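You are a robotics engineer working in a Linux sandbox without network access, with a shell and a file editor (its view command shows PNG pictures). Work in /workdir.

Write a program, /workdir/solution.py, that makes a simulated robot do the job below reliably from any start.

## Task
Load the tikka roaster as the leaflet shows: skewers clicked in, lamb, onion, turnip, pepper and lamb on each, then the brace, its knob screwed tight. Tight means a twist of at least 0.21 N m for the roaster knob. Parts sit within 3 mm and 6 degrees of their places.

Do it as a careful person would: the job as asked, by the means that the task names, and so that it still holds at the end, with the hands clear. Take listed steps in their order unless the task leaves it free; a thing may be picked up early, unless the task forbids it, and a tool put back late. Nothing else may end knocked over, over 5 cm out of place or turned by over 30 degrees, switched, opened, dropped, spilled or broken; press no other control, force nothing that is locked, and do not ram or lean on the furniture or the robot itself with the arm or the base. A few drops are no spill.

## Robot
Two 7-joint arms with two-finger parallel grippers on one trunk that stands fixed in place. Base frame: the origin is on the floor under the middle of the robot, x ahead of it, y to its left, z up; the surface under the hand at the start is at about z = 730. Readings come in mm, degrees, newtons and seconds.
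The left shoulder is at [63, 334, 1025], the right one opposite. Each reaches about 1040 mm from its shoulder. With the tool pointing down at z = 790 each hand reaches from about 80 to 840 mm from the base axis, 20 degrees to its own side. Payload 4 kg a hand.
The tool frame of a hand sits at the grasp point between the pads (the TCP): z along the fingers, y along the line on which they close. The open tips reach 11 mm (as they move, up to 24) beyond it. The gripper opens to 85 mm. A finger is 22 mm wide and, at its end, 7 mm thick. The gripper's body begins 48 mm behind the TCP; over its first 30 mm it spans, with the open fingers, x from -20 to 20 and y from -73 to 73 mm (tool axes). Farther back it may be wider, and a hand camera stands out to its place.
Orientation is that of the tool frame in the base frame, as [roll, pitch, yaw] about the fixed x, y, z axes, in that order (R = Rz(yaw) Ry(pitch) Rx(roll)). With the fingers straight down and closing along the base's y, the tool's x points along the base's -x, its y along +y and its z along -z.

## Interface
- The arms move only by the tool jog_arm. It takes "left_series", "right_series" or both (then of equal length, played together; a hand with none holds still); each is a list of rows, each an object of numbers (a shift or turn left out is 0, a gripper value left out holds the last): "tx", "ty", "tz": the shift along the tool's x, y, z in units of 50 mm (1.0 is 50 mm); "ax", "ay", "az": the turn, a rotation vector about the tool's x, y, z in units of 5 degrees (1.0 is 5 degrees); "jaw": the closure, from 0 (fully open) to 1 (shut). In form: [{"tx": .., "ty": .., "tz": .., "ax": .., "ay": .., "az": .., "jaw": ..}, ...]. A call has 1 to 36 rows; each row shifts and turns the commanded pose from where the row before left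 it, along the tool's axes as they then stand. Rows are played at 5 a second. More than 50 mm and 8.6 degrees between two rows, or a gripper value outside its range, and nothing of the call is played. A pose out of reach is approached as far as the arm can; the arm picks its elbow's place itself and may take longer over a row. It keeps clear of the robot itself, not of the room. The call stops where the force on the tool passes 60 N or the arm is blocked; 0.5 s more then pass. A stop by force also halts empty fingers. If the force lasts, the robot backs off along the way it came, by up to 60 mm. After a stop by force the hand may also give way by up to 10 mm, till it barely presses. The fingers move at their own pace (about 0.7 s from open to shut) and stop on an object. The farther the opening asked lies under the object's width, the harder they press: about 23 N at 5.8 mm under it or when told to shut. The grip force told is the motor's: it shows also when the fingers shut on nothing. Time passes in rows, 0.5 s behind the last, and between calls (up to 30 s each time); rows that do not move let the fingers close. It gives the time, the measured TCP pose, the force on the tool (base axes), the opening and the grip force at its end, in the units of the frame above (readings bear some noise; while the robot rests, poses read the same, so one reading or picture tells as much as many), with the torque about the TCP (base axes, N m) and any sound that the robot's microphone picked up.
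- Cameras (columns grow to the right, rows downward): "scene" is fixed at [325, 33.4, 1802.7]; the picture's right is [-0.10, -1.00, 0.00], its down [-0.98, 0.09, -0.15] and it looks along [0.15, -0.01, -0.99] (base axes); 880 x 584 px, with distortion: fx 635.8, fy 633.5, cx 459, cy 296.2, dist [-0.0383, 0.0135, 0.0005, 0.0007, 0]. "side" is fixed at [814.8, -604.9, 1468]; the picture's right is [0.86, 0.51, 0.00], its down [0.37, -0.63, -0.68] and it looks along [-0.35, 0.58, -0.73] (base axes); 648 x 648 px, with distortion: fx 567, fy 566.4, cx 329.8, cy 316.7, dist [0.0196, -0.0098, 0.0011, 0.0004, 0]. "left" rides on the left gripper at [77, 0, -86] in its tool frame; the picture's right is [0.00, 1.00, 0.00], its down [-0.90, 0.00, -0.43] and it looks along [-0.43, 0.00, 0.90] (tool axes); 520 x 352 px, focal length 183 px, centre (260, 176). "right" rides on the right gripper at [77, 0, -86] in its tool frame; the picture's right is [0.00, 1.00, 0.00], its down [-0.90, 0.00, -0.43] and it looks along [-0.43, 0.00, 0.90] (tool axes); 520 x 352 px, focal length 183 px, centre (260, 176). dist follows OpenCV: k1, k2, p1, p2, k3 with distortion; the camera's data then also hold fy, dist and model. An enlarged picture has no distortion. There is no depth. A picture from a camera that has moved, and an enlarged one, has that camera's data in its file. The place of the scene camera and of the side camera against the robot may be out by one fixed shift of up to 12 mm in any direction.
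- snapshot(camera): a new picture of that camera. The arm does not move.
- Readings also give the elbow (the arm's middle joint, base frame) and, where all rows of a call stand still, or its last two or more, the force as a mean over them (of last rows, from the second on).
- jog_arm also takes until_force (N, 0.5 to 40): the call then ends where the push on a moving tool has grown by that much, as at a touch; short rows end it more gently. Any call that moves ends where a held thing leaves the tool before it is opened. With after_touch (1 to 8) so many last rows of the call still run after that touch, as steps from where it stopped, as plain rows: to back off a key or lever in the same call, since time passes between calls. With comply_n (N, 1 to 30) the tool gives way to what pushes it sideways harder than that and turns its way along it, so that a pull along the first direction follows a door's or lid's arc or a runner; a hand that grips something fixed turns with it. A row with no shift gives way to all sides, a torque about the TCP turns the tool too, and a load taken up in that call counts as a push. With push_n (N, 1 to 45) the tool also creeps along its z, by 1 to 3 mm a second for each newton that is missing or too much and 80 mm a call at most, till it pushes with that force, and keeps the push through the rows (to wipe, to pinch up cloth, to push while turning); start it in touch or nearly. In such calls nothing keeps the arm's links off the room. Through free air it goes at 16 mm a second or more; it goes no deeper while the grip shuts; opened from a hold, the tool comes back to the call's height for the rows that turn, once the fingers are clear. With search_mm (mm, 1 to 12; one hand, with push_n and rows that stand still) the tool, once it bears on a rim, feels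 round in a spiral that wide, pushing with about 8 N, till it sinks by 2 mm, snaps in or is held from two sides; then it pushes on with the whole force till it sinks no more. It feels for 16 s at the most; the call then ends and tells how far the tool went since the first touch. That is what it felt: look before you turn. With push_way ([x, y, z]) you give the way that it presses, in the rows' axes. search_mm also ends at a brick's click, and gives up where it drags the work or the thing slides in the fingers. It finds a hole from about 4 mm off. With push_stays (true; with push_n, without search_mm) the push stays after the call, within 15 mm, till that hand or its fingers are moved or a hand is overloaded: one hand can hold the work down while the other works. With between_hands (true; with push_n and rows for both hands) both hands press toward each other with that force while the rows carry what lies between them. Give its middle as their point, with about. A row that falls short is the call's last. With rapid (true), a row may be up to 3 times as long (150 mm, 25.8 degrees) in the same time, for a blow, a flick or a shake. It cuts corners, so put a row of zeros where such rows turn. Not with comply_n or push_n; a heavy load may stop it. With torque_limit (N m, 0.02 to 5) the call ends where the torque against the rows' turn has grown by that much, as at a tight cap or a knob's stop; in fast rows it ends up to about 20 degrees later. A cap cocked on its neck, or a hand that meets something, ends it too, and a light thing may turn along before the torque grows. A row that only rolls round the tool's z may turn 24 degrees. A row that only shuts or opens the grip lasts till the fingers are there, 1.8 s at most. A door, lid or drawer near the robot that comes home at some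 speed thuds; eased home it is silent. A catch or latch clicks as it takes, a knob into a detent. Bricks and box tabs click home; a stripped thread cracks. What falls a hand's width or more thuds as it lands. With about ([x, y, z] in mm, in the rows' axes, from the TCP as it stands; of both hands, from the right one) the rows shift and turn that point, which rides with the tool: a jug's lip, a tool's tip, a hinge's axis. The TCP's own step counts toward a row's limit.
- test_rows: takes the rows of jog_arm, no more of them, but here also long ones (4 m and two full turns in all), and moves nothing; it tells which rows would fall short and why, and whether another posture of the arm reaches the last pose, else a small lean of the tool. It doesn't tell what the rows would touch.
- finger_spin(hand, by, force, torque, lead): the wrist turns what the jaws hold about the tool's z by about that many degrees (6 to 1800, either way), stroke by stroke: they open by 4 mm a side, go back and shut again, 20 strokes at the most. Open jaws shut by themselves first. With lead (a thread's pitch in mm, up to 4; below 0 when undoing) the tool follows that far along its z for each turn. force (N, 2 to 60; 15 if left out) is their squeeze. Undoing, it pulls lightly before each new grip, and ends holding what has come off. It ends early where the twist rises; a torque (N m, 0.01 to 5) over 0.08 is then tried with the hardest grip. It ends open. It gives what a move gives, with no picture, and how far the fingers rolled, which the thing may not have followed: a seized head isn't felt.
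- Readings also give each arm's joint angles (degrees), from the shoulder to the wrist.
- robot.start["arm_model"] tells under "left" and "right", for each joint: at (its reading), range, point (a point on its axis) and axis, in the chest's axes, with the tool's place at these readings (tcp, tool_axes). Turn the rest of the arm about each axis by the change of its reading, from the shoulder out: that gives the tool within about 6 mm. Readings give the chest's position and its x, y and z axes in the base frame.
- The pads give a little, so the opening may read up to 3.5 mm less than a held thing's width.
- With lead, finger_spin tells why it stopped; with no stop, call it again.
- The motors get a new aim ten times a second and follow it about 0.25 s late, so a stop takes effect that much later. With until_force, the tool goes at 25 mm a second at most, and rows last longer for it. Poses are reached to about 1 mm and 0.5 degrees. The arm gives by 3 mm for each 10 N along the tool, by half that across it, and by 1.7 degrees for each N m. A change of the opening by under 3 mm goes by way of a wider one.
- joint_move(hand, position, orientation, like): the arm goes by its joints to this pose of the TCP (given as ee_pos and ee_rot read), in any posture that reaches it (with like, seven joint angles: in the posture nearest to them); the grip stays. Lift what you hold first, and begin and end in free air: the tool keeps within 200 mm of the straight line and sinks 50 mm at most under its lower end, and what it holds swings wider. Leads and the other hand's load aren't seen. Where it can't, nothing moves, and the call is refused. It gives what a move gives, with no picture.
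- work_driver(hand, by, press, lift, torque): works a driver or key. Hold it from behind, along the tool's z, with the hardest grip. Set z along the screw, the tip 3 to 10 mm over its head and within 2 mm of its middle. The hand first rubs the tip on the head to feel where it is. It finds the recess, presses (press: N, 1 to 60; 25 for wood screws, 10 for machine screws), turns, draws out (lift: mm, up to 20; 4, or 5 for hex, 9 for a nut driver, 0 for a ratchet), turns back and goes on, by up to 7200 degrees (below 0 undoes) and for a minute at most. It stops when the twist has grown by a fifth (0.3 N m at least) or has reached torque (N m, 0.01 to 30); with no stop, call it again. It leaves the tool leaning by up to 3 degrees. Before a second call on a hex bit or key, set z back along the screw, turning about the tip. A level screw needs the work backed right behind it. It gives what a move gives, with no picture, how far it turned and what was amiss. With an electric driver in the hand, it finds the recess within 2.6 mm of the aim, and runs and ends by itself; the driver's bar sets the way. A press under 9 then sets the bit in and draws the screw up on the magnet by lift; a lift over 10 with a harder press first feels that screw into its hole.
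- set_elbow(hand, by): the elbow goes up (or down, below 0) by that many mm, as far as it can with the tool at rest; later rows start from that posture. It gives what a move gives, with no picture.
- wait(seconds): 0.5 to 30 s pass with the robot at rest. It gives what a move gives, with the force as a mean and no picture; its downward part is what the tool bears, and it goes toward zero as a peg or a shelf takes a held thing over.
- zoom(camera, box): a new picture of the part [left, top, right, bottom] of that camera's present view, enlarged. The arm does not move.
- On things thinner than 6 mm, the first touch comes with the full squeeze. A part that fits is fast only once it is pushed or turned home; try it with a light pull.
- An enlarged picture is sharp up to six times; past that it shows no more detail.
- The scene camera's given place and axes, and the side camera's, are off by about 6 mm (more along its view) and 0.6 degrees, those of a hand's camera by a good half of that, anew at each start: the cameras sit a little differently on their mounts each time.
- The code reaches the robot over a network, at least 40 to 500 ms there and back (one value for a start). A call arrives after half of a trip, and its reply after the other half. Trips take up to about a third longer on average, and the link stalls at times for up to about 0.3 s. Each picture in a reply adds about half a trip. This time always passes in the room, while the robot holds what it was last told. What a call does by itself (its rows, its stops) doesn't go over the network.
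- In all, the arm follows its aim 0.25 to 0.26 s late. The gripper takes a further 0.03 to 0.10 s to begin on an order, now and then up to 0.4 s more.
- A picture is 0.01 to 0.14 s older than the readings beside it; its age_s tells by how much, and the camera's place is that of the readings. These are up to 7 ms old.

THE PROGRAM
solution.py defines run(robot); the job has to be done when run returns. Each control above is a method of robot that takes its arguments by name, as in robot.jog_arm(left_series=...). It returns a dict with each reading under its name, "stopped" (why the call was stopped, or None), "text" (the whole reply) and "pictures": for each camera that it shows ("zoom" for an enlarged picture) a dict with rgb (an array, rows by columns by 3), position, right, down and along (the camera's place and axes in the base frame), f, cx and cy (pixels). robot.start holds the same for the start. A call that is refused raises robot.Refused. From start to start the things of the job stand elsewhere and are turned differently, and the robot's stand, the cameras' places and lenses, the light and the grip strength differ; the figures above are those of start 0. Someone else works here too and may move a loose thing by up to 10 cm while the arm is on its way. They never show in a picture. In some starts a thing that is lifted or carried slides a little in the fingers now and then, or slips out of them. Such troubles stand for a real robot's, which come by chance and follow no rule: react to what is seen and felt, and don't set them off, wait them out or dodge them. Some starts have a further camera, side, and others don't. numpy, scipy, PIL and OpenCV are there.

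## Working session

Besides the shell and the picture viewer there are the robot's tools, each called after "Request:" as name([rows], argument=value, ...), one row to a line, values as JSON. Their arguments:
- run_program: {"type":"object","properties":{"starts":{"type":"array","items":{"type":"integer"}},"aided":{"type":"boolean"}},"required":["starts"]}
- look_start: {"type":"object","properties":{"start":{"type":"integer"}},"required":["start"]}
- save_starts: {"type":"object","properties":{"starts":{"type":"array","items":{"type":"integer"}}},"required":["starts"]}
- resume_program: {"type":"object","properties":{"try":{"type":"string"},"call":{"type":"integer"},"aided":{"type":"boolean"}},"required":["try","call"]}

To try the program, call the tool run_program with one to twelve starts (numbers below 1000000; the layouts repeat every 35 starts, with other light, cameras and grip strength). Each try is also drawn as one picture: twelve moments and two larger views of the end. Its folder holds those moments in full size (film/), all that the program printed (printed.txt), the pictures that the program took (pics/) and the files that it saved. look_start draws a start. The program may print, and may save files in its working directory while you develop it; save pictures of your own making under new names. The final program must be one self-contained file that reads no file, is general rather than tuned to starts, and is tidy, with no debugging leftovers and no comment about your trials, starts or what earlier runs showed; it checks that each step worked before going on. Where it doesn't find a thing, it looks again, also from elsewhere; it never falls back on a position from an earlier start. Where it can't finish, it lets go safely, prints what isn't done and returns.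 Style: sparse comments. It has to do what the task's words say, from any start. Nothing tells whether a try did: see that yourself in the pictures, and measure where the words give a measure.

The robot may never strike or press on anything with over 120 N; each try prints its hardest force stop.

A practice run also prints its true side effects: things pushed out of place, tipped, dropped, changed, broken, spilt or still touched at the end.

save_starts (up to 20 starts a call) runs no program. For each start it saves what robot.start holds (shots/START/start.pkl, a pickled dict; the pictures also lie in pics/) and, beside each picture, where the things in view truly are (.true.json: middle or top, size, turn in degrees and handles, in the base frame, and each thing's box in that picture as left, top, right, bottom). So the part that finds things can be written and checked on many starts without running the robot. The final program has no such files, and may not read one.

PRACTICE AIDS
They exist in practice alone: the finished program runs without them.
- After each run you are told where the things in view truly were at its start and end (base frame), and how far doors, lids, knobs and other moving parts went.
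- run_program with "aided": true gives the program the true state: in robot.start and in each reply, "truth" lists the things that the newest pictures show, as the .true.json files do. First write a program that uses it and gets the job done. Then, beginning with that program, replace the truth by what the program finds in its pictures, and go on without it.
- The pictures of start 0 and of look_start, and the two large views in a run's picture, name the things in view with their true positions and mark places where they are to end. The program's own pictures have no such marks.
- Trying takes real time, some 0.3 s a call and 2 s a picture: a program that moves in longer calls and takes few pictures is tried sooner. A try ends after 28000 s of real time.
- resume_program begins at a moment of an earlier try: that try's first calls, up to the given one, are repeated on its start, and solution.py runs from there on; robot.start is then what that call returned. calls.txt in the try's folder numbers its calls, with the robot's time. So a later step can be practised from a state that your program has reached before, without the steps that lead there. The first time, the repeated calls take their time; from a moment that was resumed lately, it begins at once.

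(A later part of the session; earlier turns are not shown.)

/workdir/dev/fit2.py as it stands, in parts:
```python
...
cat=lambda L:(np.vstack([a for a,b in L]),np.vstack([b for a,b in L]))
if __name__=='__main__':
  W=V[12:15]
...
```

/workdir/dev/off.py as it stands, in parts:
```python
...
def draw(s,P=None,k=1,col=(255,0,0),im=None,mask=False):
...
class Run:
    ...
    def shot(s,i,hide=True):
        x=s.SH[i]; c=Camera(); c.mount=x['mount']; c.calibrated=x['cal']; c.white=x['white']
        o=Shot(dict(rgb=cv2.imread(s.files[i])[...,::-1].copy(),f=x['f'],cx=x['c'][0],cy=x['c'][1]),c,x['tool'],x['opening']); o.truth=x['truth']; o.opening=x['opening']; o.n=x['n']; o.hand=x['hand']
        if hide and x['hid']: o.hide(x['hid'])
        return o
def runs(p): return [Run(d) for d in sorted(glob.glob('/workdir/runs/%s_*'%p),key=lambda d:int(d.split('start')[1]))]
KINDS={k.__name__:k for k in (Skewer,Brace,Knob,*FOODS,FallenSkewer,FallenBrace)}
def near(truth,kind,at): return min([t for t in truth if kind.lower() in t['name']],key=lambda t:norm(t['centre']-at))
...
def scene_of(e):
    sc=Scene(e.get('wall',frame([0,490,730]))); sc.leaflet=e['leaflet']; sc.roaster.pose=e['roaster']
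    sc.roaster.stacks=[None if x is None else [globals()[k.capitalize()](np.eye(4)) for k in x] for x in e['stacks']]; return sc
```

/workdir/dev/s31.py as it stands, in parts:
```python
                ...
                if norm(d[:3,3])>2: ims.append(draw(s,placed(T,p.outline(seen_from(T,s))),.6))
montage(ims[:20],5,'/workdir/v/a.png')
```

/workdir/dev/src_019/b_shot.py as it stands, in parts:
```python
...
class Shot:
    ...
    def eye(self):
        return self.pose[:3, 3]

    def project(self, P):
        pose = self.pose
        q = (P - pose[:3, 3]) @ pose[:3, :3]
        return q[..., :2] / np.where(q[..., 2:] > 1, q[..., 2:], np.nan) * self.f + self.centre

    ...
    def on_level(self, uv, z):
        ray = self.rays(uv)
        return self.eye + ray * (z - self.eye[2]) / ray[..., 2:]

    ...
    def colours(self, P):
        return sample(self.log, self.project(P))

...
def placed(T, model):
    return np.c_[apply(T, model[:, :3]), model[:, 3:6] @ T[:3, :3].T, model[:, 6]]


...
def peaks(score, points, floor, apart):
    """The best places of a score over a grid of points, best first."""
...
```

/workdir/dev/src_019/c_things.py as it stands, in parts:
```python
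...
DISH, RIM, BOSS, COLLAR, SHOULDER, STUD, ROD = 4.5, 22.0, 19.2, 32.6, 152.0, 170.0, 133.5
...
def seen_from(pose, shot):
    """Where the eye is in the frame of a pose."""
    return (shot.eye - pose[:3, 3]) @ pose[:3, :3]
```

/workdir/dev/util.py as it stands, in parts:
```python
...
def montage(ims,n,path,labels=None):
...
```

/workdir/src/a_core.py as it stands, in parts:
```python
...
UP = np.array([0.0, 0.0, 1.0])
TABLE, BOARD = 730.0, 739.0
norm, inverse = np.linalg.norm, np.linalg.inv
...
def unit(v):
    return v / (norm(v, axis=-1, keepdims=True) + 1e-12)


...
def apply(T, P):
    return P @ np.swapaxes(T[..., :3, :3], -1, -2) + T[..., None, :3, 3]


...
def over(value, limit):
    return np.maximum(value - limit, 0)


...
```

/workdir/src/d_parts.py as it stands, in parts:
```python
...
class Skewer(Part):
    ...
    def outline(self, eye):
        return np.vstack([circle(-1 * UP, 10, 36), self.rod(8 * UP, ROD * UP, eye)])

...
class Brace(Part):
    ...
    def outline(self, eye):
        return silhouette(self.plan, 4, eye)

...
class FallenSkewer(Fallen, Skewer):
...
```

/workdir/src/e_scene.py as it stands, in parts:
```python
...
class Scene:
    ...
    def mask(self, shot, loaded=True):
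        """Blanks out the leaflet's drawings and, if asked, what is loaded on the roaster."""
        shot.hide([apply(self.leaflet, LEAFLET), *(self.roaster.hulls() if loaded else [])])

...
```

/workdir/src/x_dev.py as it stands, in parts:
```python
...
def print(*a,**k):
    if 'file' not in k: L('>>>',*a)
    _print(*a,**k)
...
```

```bash
cd /workdir/dev; cat > s34.py <<'E'
from off import *
import sys
ims=[]
for a in sys.argv[1:]:
    n,pics=a.split(':'); r=Run(n)
    for i in map(int,pics.split(',')):
        s=r.shot(i); im=draw(s,None,1)
        for e in r.EV:
            if e['name'] in('locate','follow') and e['shots'][-1]==i:
                p=KINDS[e['kind']](e['after']); draw(s,placed(p.pose,p.outline(seen_from(p.pose,s)))[::2],1,im=im)
        cv2.putText(im,'%s %d'%(n,i),(2,14),0,.5,(255,255,0)); ims.append(im)
montage(ims,3,'/workdir/v/a.png')
E
python s34.py 020_0:29,30,31,38,39,60 020_3:30,31,39,40 020_13:48,49
```

```text
(no output)
```

View /workdir/v/a.png

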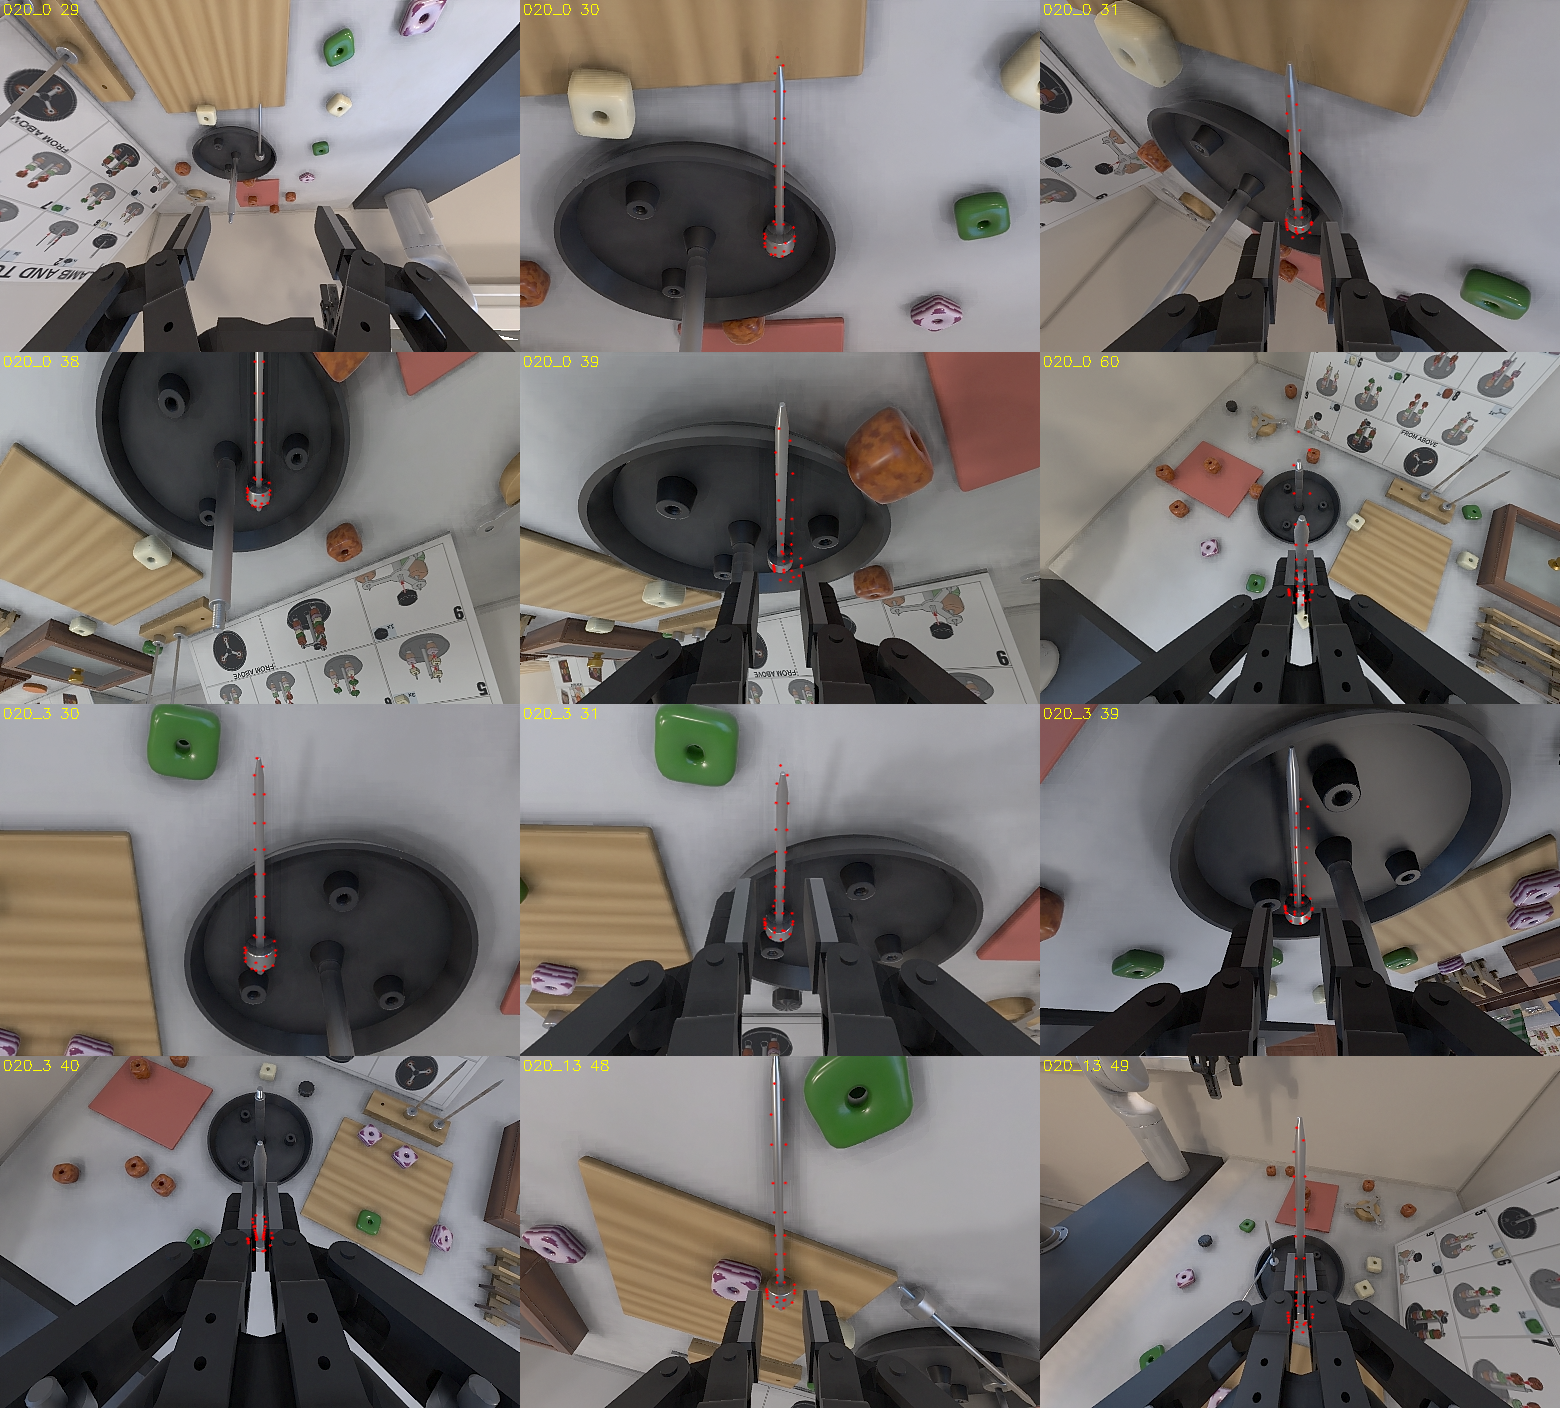

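```bash
cd /workdir/dev; cat > s35.py <<'E'
from off import *
import sys
ims=[]
for r in runs('020'):
    A=[e for e in r.EV if e['name']=='again' and e['kind']=='Skewer']
    for e in A[:2]:
        s=r.shot(e['shots'][2],hide=False); im=draw(s,None,.75)
        for k,T,d in e['found']:
            if k=='FallenSkewer':
                p=FallenSkewer(T); draw(s,apply(T,np.array([[0,0,-7],[0,0,60],[0,0,ROD]])),.75,im=im)
                u=s.project(T[:3,3]); cv2.putText(im,'%.1f'%d,tuple(np.int32(np.nan_to_num(u)*.75+[8,0])),0,.45,(255,0,0))
        cv2.putText(im,'%s %d'%(r.name,e['shots'][0]),(2,14),0,.5,(255,255,0)); ims.append(im)
montage(ims,4,'/workdir/v/a.png')
E
python s35.py
```

```text
(no output)
```

View /workdir/v/a.png

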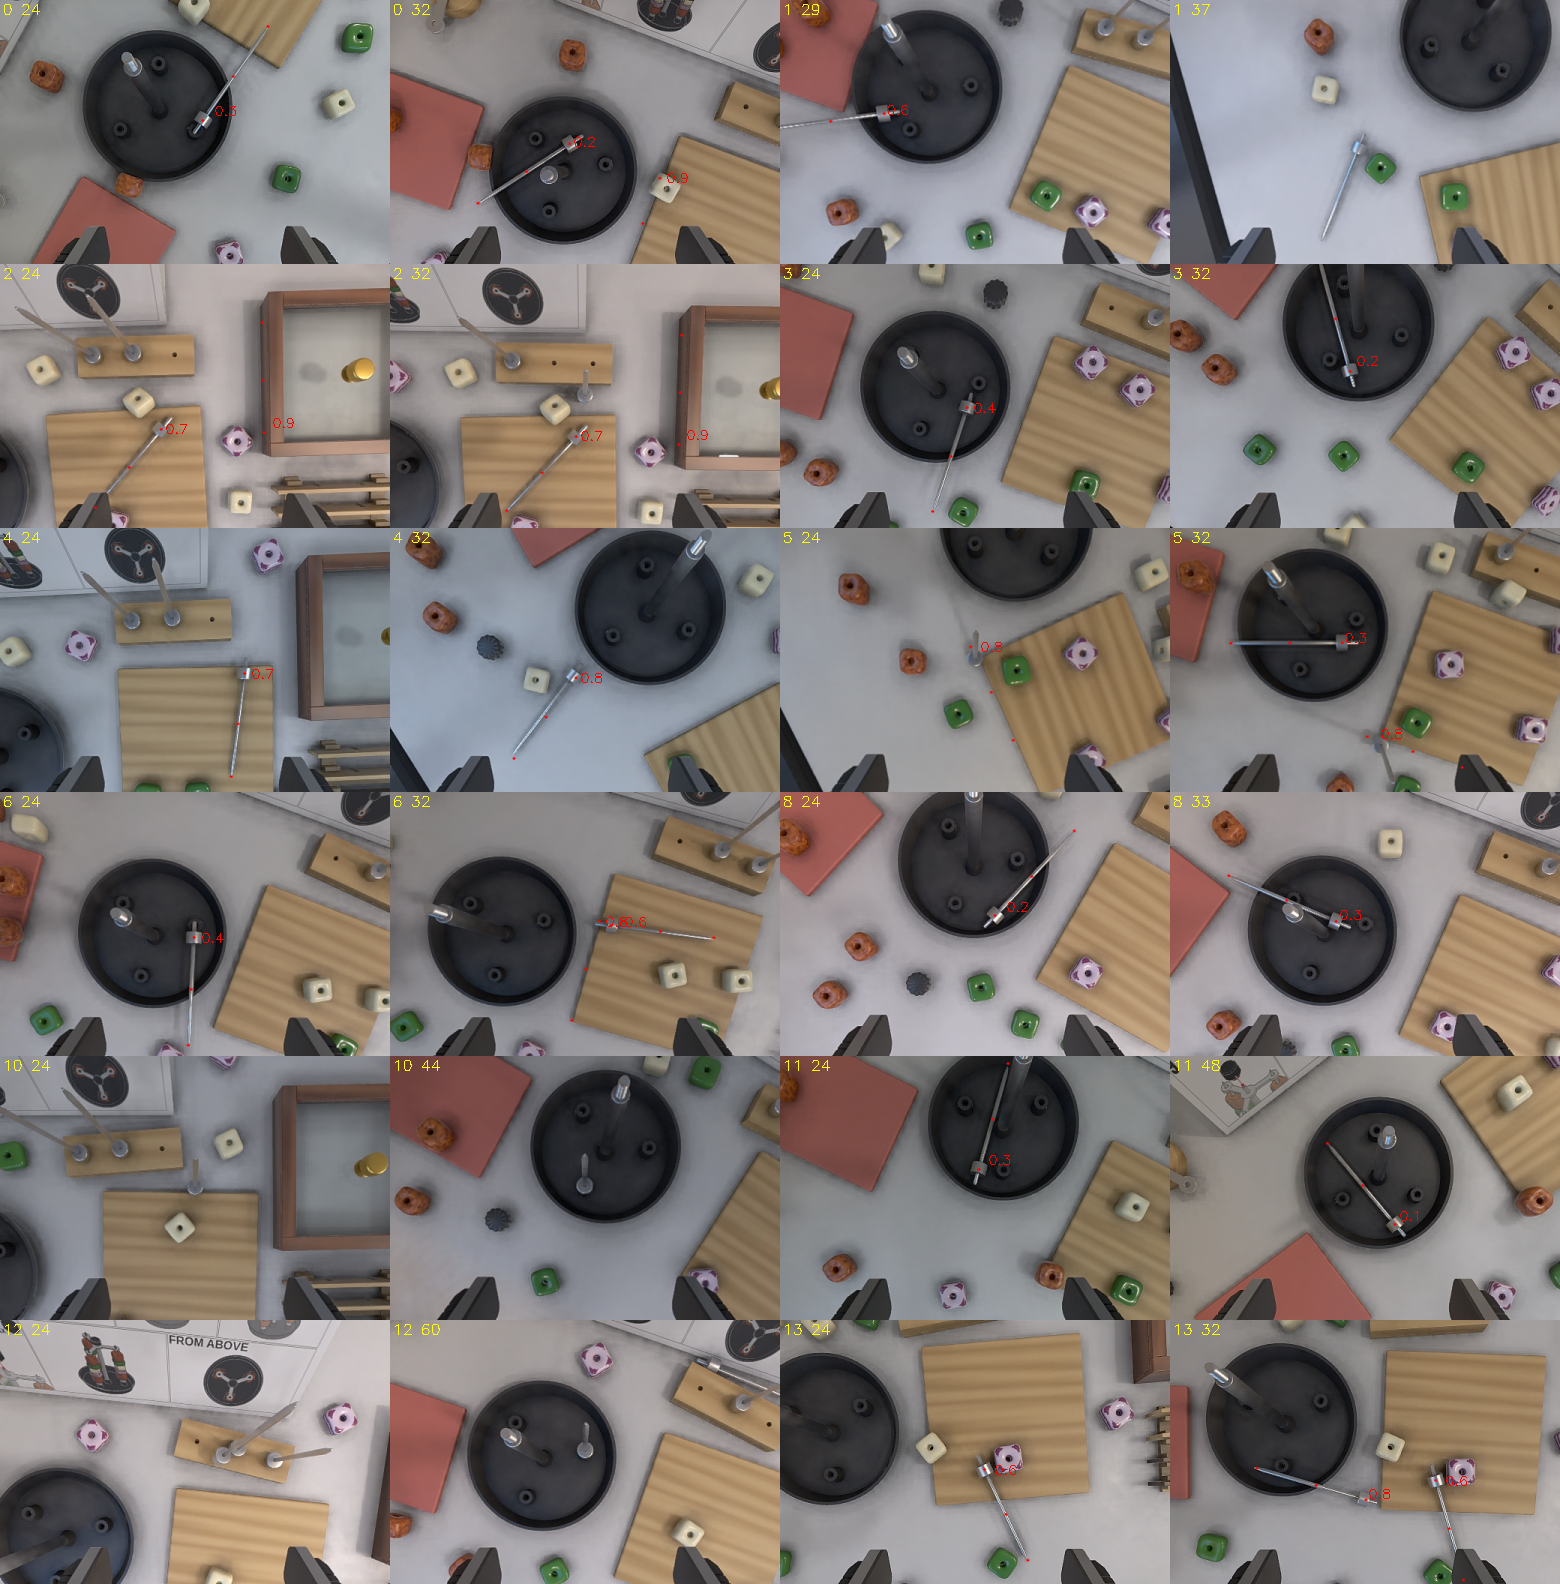

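```bash
cd /workdir/dev; cat > rod.py <<'E'
from off import *
from itertools import combinations
def ridge(shot, points, along, half):
    side = unit(np.cross(along, points - shot.eye))[..., None, :]
    half = np.asarray(half, float)[..., None]
    offsets = half * [-1, -0.65, 0, 0.65, 1] + [-2, 0, 0, 0, 2]
    seen = shot.colours(points[..., None, :] + offsets[..., None] * side)
    left, inner, right = seen[..., :1, :], seen[..., 1:-1, :], seen[..., -1:, :]
    contrast = np.minimum(norm(inner - left, axis=-1), norm(inner - right, axis=-1)).mean(-1)
    tint = np.ptp(inner.mean(-2), axis=-1)
    return np.tanh(over(contrast, 0.4 * norm(left - right, axis=-1)[..., 0] + 0.02) / 0.15) * (1 - np.tanh(over(tint, 0.2) / 0.1))

def bars(shot):
    blue = np.clip(200 + 90 * np.nan_to_num(shot.log[..., 2]), 0, 255).astype(np.uint8)
    ends = cv2.createLineSegmentDetector().detect(blue)[0].reshape(-1, 2, 2) + 0.5
    ends = shot.on_level(ends, TABLE + 30)
    ends = ends[norm(ends[:, 1] - ends[:, 0], axis=-1) > 14]
    along = unit(ends[:, 1] - ends[:, 0])
    ends = ends[:, None] + np.arange(-3, 3.1, 0.75)[:, None, None] * np.cross(along, UP)[:, None, None]
    score = np.nan_to_num(ridge(shot, np.linspace(ends[:, :, 0], ends[:, :, 1], 8, axis=2), along[:, None, None], 2.8)).mean(-1)
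    best = np.argsort(-score.max(1))[:25]
    best = best[score[best].max(1) > 0.35]
    return ends[best, score[best].argmax(1)]

PROFILE = np.array([(z, 2.5, 1) for z in range(8, 122, 8)] + [(z, 1.5, 1) for z in (125, 128, 131)] + [(z, 1.5, -1) for z in (137, 140, 144)]
                   + [(z, 10, 1.5) for z in (-2, -5, -8, -11)] + [(z, 3, 0.7) for z in (-20, -26)]+ [(z, 3, -0.7) for z in (-35, -40)])
def likeness(shots, foot, along):
    z, half, weight = PROFILE.T
    points = foot[..., None, :] + z[:, None] * along[..., None, :]
    values = np.array([ridge(shot, points, along[..., None, :], half) for shot in shots])
    seen = np.isfinite(values).sum(0)
    return np.nansum(values, 0) / np.maximum(seen, 2) @ weight / weight[weight > 0].sum()

def guesses(shots):
    found = []
    for (a, ends), (b, others) in combinations([(shot, bars(shot)) for shot in shots], 2):
        normals = unit(np.cross(others[:, 0] - b.eye, others[:, 1] - b.eye))
        rays = (ends - a.eye)[:, None]
        P = a.eye + rays * ((normals @ (b.eye - a.eye))[:, None] / (rays @ normals[..., None])[..., 0])[..., None]
        good = (np.abs(P[..., 2] - TABLE - 85) < 95).all(-1) & (norm(P.mean(-2) - others.mean(1), axis=-1) < 200)
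        found.append(P[good])
    P = np.concatenate(found)
    middle, along = P.mean(1), unit(P[:, 1] - P[:, 0])
    return np.r_[middle, middle], np.r_[along, -along]

def search(shots):
    middle, along = guesses(shots)
    if not len(middle): return []
    on = np.nanmean([ridge(s, middle[:,None]+np.arange(-12,13,6)[:,None]*along[:,None], along[:,None], 2.5) for s in shots], (0,2))
    keep = np.argsort(-np.nan_to_num(on))[:120]; middle, along = middle[keep], along[keep]
    feet = middle[:, None] - np.arange(0, 130, 5)[:, None] * along[:, None]
    score = likeness(shots, feet, along[:, None])
    score[(feet[..., 2] < TABLE+2) | (feet[..., 2] + ROD * along[:, None, 2] < TABLE-8)|(feet[...,2]>TABLE+70)] = 0
    feet, score = feet[np.arange(len(feet)), score.argmax(1)], score.max(1)
    out = []
    for at, value in peaks(score, np.c_[feet + 55 * along, along], 0.2, 15)[:6]:
        out.append(refine(shots, at[:3] - 55 * at[3:], at[3:])+(value,))
    return sorted(out,key=lambda o:-o[2])

def refine(shots, foot, along):
    random = np.random.default_rng(0)
    ends, spread = np.r_[foot, foot + ROD * along], 16 * np.eye(6)
    for _ in range(10):
        tries = random.multivariate_normal(ends, spread, 150)
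        score = likeness(shots, tries[:, :3], unit(tries[:, 3:] - tries[:, :3]))
        best = tries[np.argsort(-score)[:15]]
        ends, spread = best.mean(0), (best - ends).T @ (best - ends) / 15
    return ends[:3], unit(ends[3:] - ends[:3]), score.max()
if __name__=='__main__':
    ims=[]; N=int(sys.argv[1]); M=int(sys.argv[2])
    for r in runs('020'):
        A=[e for e in r.EV if e['name']=='again' and e['kind']=='Skewer']
        for e in A[N:M]:
            S=[r.shot(i,hide=False) for i in e['shots']]; sc=scene_of(e)
            for s in S: sc.mask(s)
            t=time.time(); F=search(S); t=time.time()-t
            s=S[2]; im=draw(s,None,.75); D=[]
            for o,d,v,v0 in F:
                if v<0.35 or any(norm(o+55*d-x)<20 for x in D): continue
                D.append(o+55*d)
                draw(s,o+np.outer([-7,60,ROD],d),.75,im=im); u=s.project(o); cv2.putText(im,'%.2f'%v,tuple(np.int32(np.nan_to_num(u)*.75+[8,0])),0,.45,(255,0,0))
            print(r.name,e['shots'][0],'%.1fs'%t,*['| %s %.1f %.2f'%(o.round(1),np.degrees(np.arccos(d[2])),v) for o,d,v,v0 in F[:3] if v>.35])
            cv2.putText(im,'%s %d'%(r.name,e['shots'][0]),(2,14),0,.5,(255,255,0)); ims.append(im)
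    montage(ims,4,'/workdir/v/a.png')
E
export OMP_NUM_THREADS=1 OPENBLAS_NUM_THREADS=1; python rod.py 0 2
```

```text
0 24 2.9s | [512.6  58.9 751.6] 89.9 0.86 | [534.4 -49.  731.9] 89.9 0.64 | [571.  -49.1 732.4] 90.2 0.63
0 32 2.9s | [604.9  88.1 737.3] 82.0 0.97 | [523.9 145.6 756.8] 98.4 0.85 | [600.2 -49.1 733.4] 90.2 0.59
1 29 2.5s | [513.9 155.8 747.3] 75.1 0.75 | [534.6 -49.4 734. ] 90.2 0.68 | [458.1 238.7 780. ] 106.8 0.65
1 37 1.9s | [391.1   2.9 738.8] 92.3 0.68 | [327.3 -85.4 731.3] 86.3 0.64 | [324.5 -86.5 726. ] 88.8 0.63
2 24 1.7s | [ 634.9 -139.1  750.3] 96.7 0.84 | [669.4 -87.2 737.3] 97.0 0.44 | [ 670.  -130.   740.3] 92.4 0.44
2 32 1.7s | [ 634.6 -139.2  751.2] 95.0 0.84 | [560.4 -71.1 741.9] 84.6 0.60 | [ 703.  -159.6  755.9] 4.5 0.53
3 24 1.6s | [541.9  27.2 744.7] 86.4 0.82 | [557.8  27.7 741.5] 83.3 0.77 | [455.2  25.  754.6] 97.1 0.68
3 32 1.8s | [510.4  54.2 749. ] 89.2 1.00 | [572.8 139.4 748.8] 90.6 0.95 | [573.3 139.3 755.9] 94.8 0.92
4 24 1.7s | [ 656.7 -253.   748. ] 93.0 0.90 | [ 675.4 -249.2  739.8] 92.4 0.61 | [ 680.1 -109.9  738.2] 90.5 0.58
4 32 1.9s | [434.8  55.  738.2] 91.9 0.72 | [334.5  18.1 723.8] 84.8 0.66 | [647.6 -85.  732.4] 89.8 0.59
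5 24 1.8s | [455.8 -49.3 759. ] 0.9 0.74 | [498.9  30.1 746.7] 22.7 0.54 | [640.6 -48.  736.5] 91.5 0.53
5 32 1.9s | [527.3 146.1 752.5] 91.2 0.96 | [527.3 146.2 752.4] 91.4 0.96 | [534.7 -48.3 735.3] 90.7 0.85
6 24 1.7s | [542.3 -38.  734.5] 90.3 0.92 | [541.1 -38.4 735.4] 90.6 0.91 | [574.2  24.7 751. ] 88.2 0.90
6 32 1.7s | [609.8 -65.  748.6] 95.1 0.93 | [541.9 -37.9 735.3] 89.7 0.79 | [606.4 -39.8 735.7] 89.8 0.74
8 24 2.0s | [529.5  33.  748.9] 87.0 0.87 | [651.4 -63.2 734.1] 89.8 0.72 | [587.2  13.4 746.5] 93.2 0.71
8 33 1.6s | [588.1  70.4 747.4] 86.6 0.85 | [589.7  82.4 742.4] 81.0 0.83 | [593.2 165.2 751. ] 91.6 0.79
10 24 2.2s | [ 683.2 -124.3  736. ] 89.1 0.66 | [ 681.6 -183.2  735.6] 90.3 0.61 | [727.1 -32.2 765.5] 3.2 0.58
10 44 1.9s | [524.1 130.7 766.8] 0.3 0.86 | [545.2 -44.9 733.5] 90.4 0.63 | [713.9 -52.7 729.4] 87.0 0.45
11 24 1.7s | [561.1  92.9 748.2] 95.5 1.00 | [641.2 -49.4 732.9] 89.1 0.79 | [514.4 -48.5 734.1] 91.4 0.72
11 48 1.7s | [560.3 107.3 747. ] 94.0 1.00 | [641.5 -49.5 732.8] 90.3 0.89 | [637.5 -50.1 731.9] 89.1 0.88
12 24 1.9s | [ 715.8 -170.9  762.6] 2.0 0.78 | [ 671.1 -189.   736.5] 89.9 0.60 | [533.7 -48.5 737.5] 90.7 0.56
12 60 1.8s | [611.9  41.4 764.7] 0.9 0.83 | [598.8 -49.4 733.8] 89.9 0.82 | [533.8 -49.6 733.1] 89.2 0.80
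13 24 1.8s | [ 495.5 -123.8  746.9] 100.7 0.75 | [ 417.  -151.3  732.1] 79.5 0.71 | [503.5  39.  716.1] 21.3 0.63
13 32 1.6s | [ 495.8 -123.8  749.1] 101.3 0.78 | [505.4  85.3 764.6] 103.3 0.76 | [ 415.8 -151.1  735.1] 79.1 0.71
```

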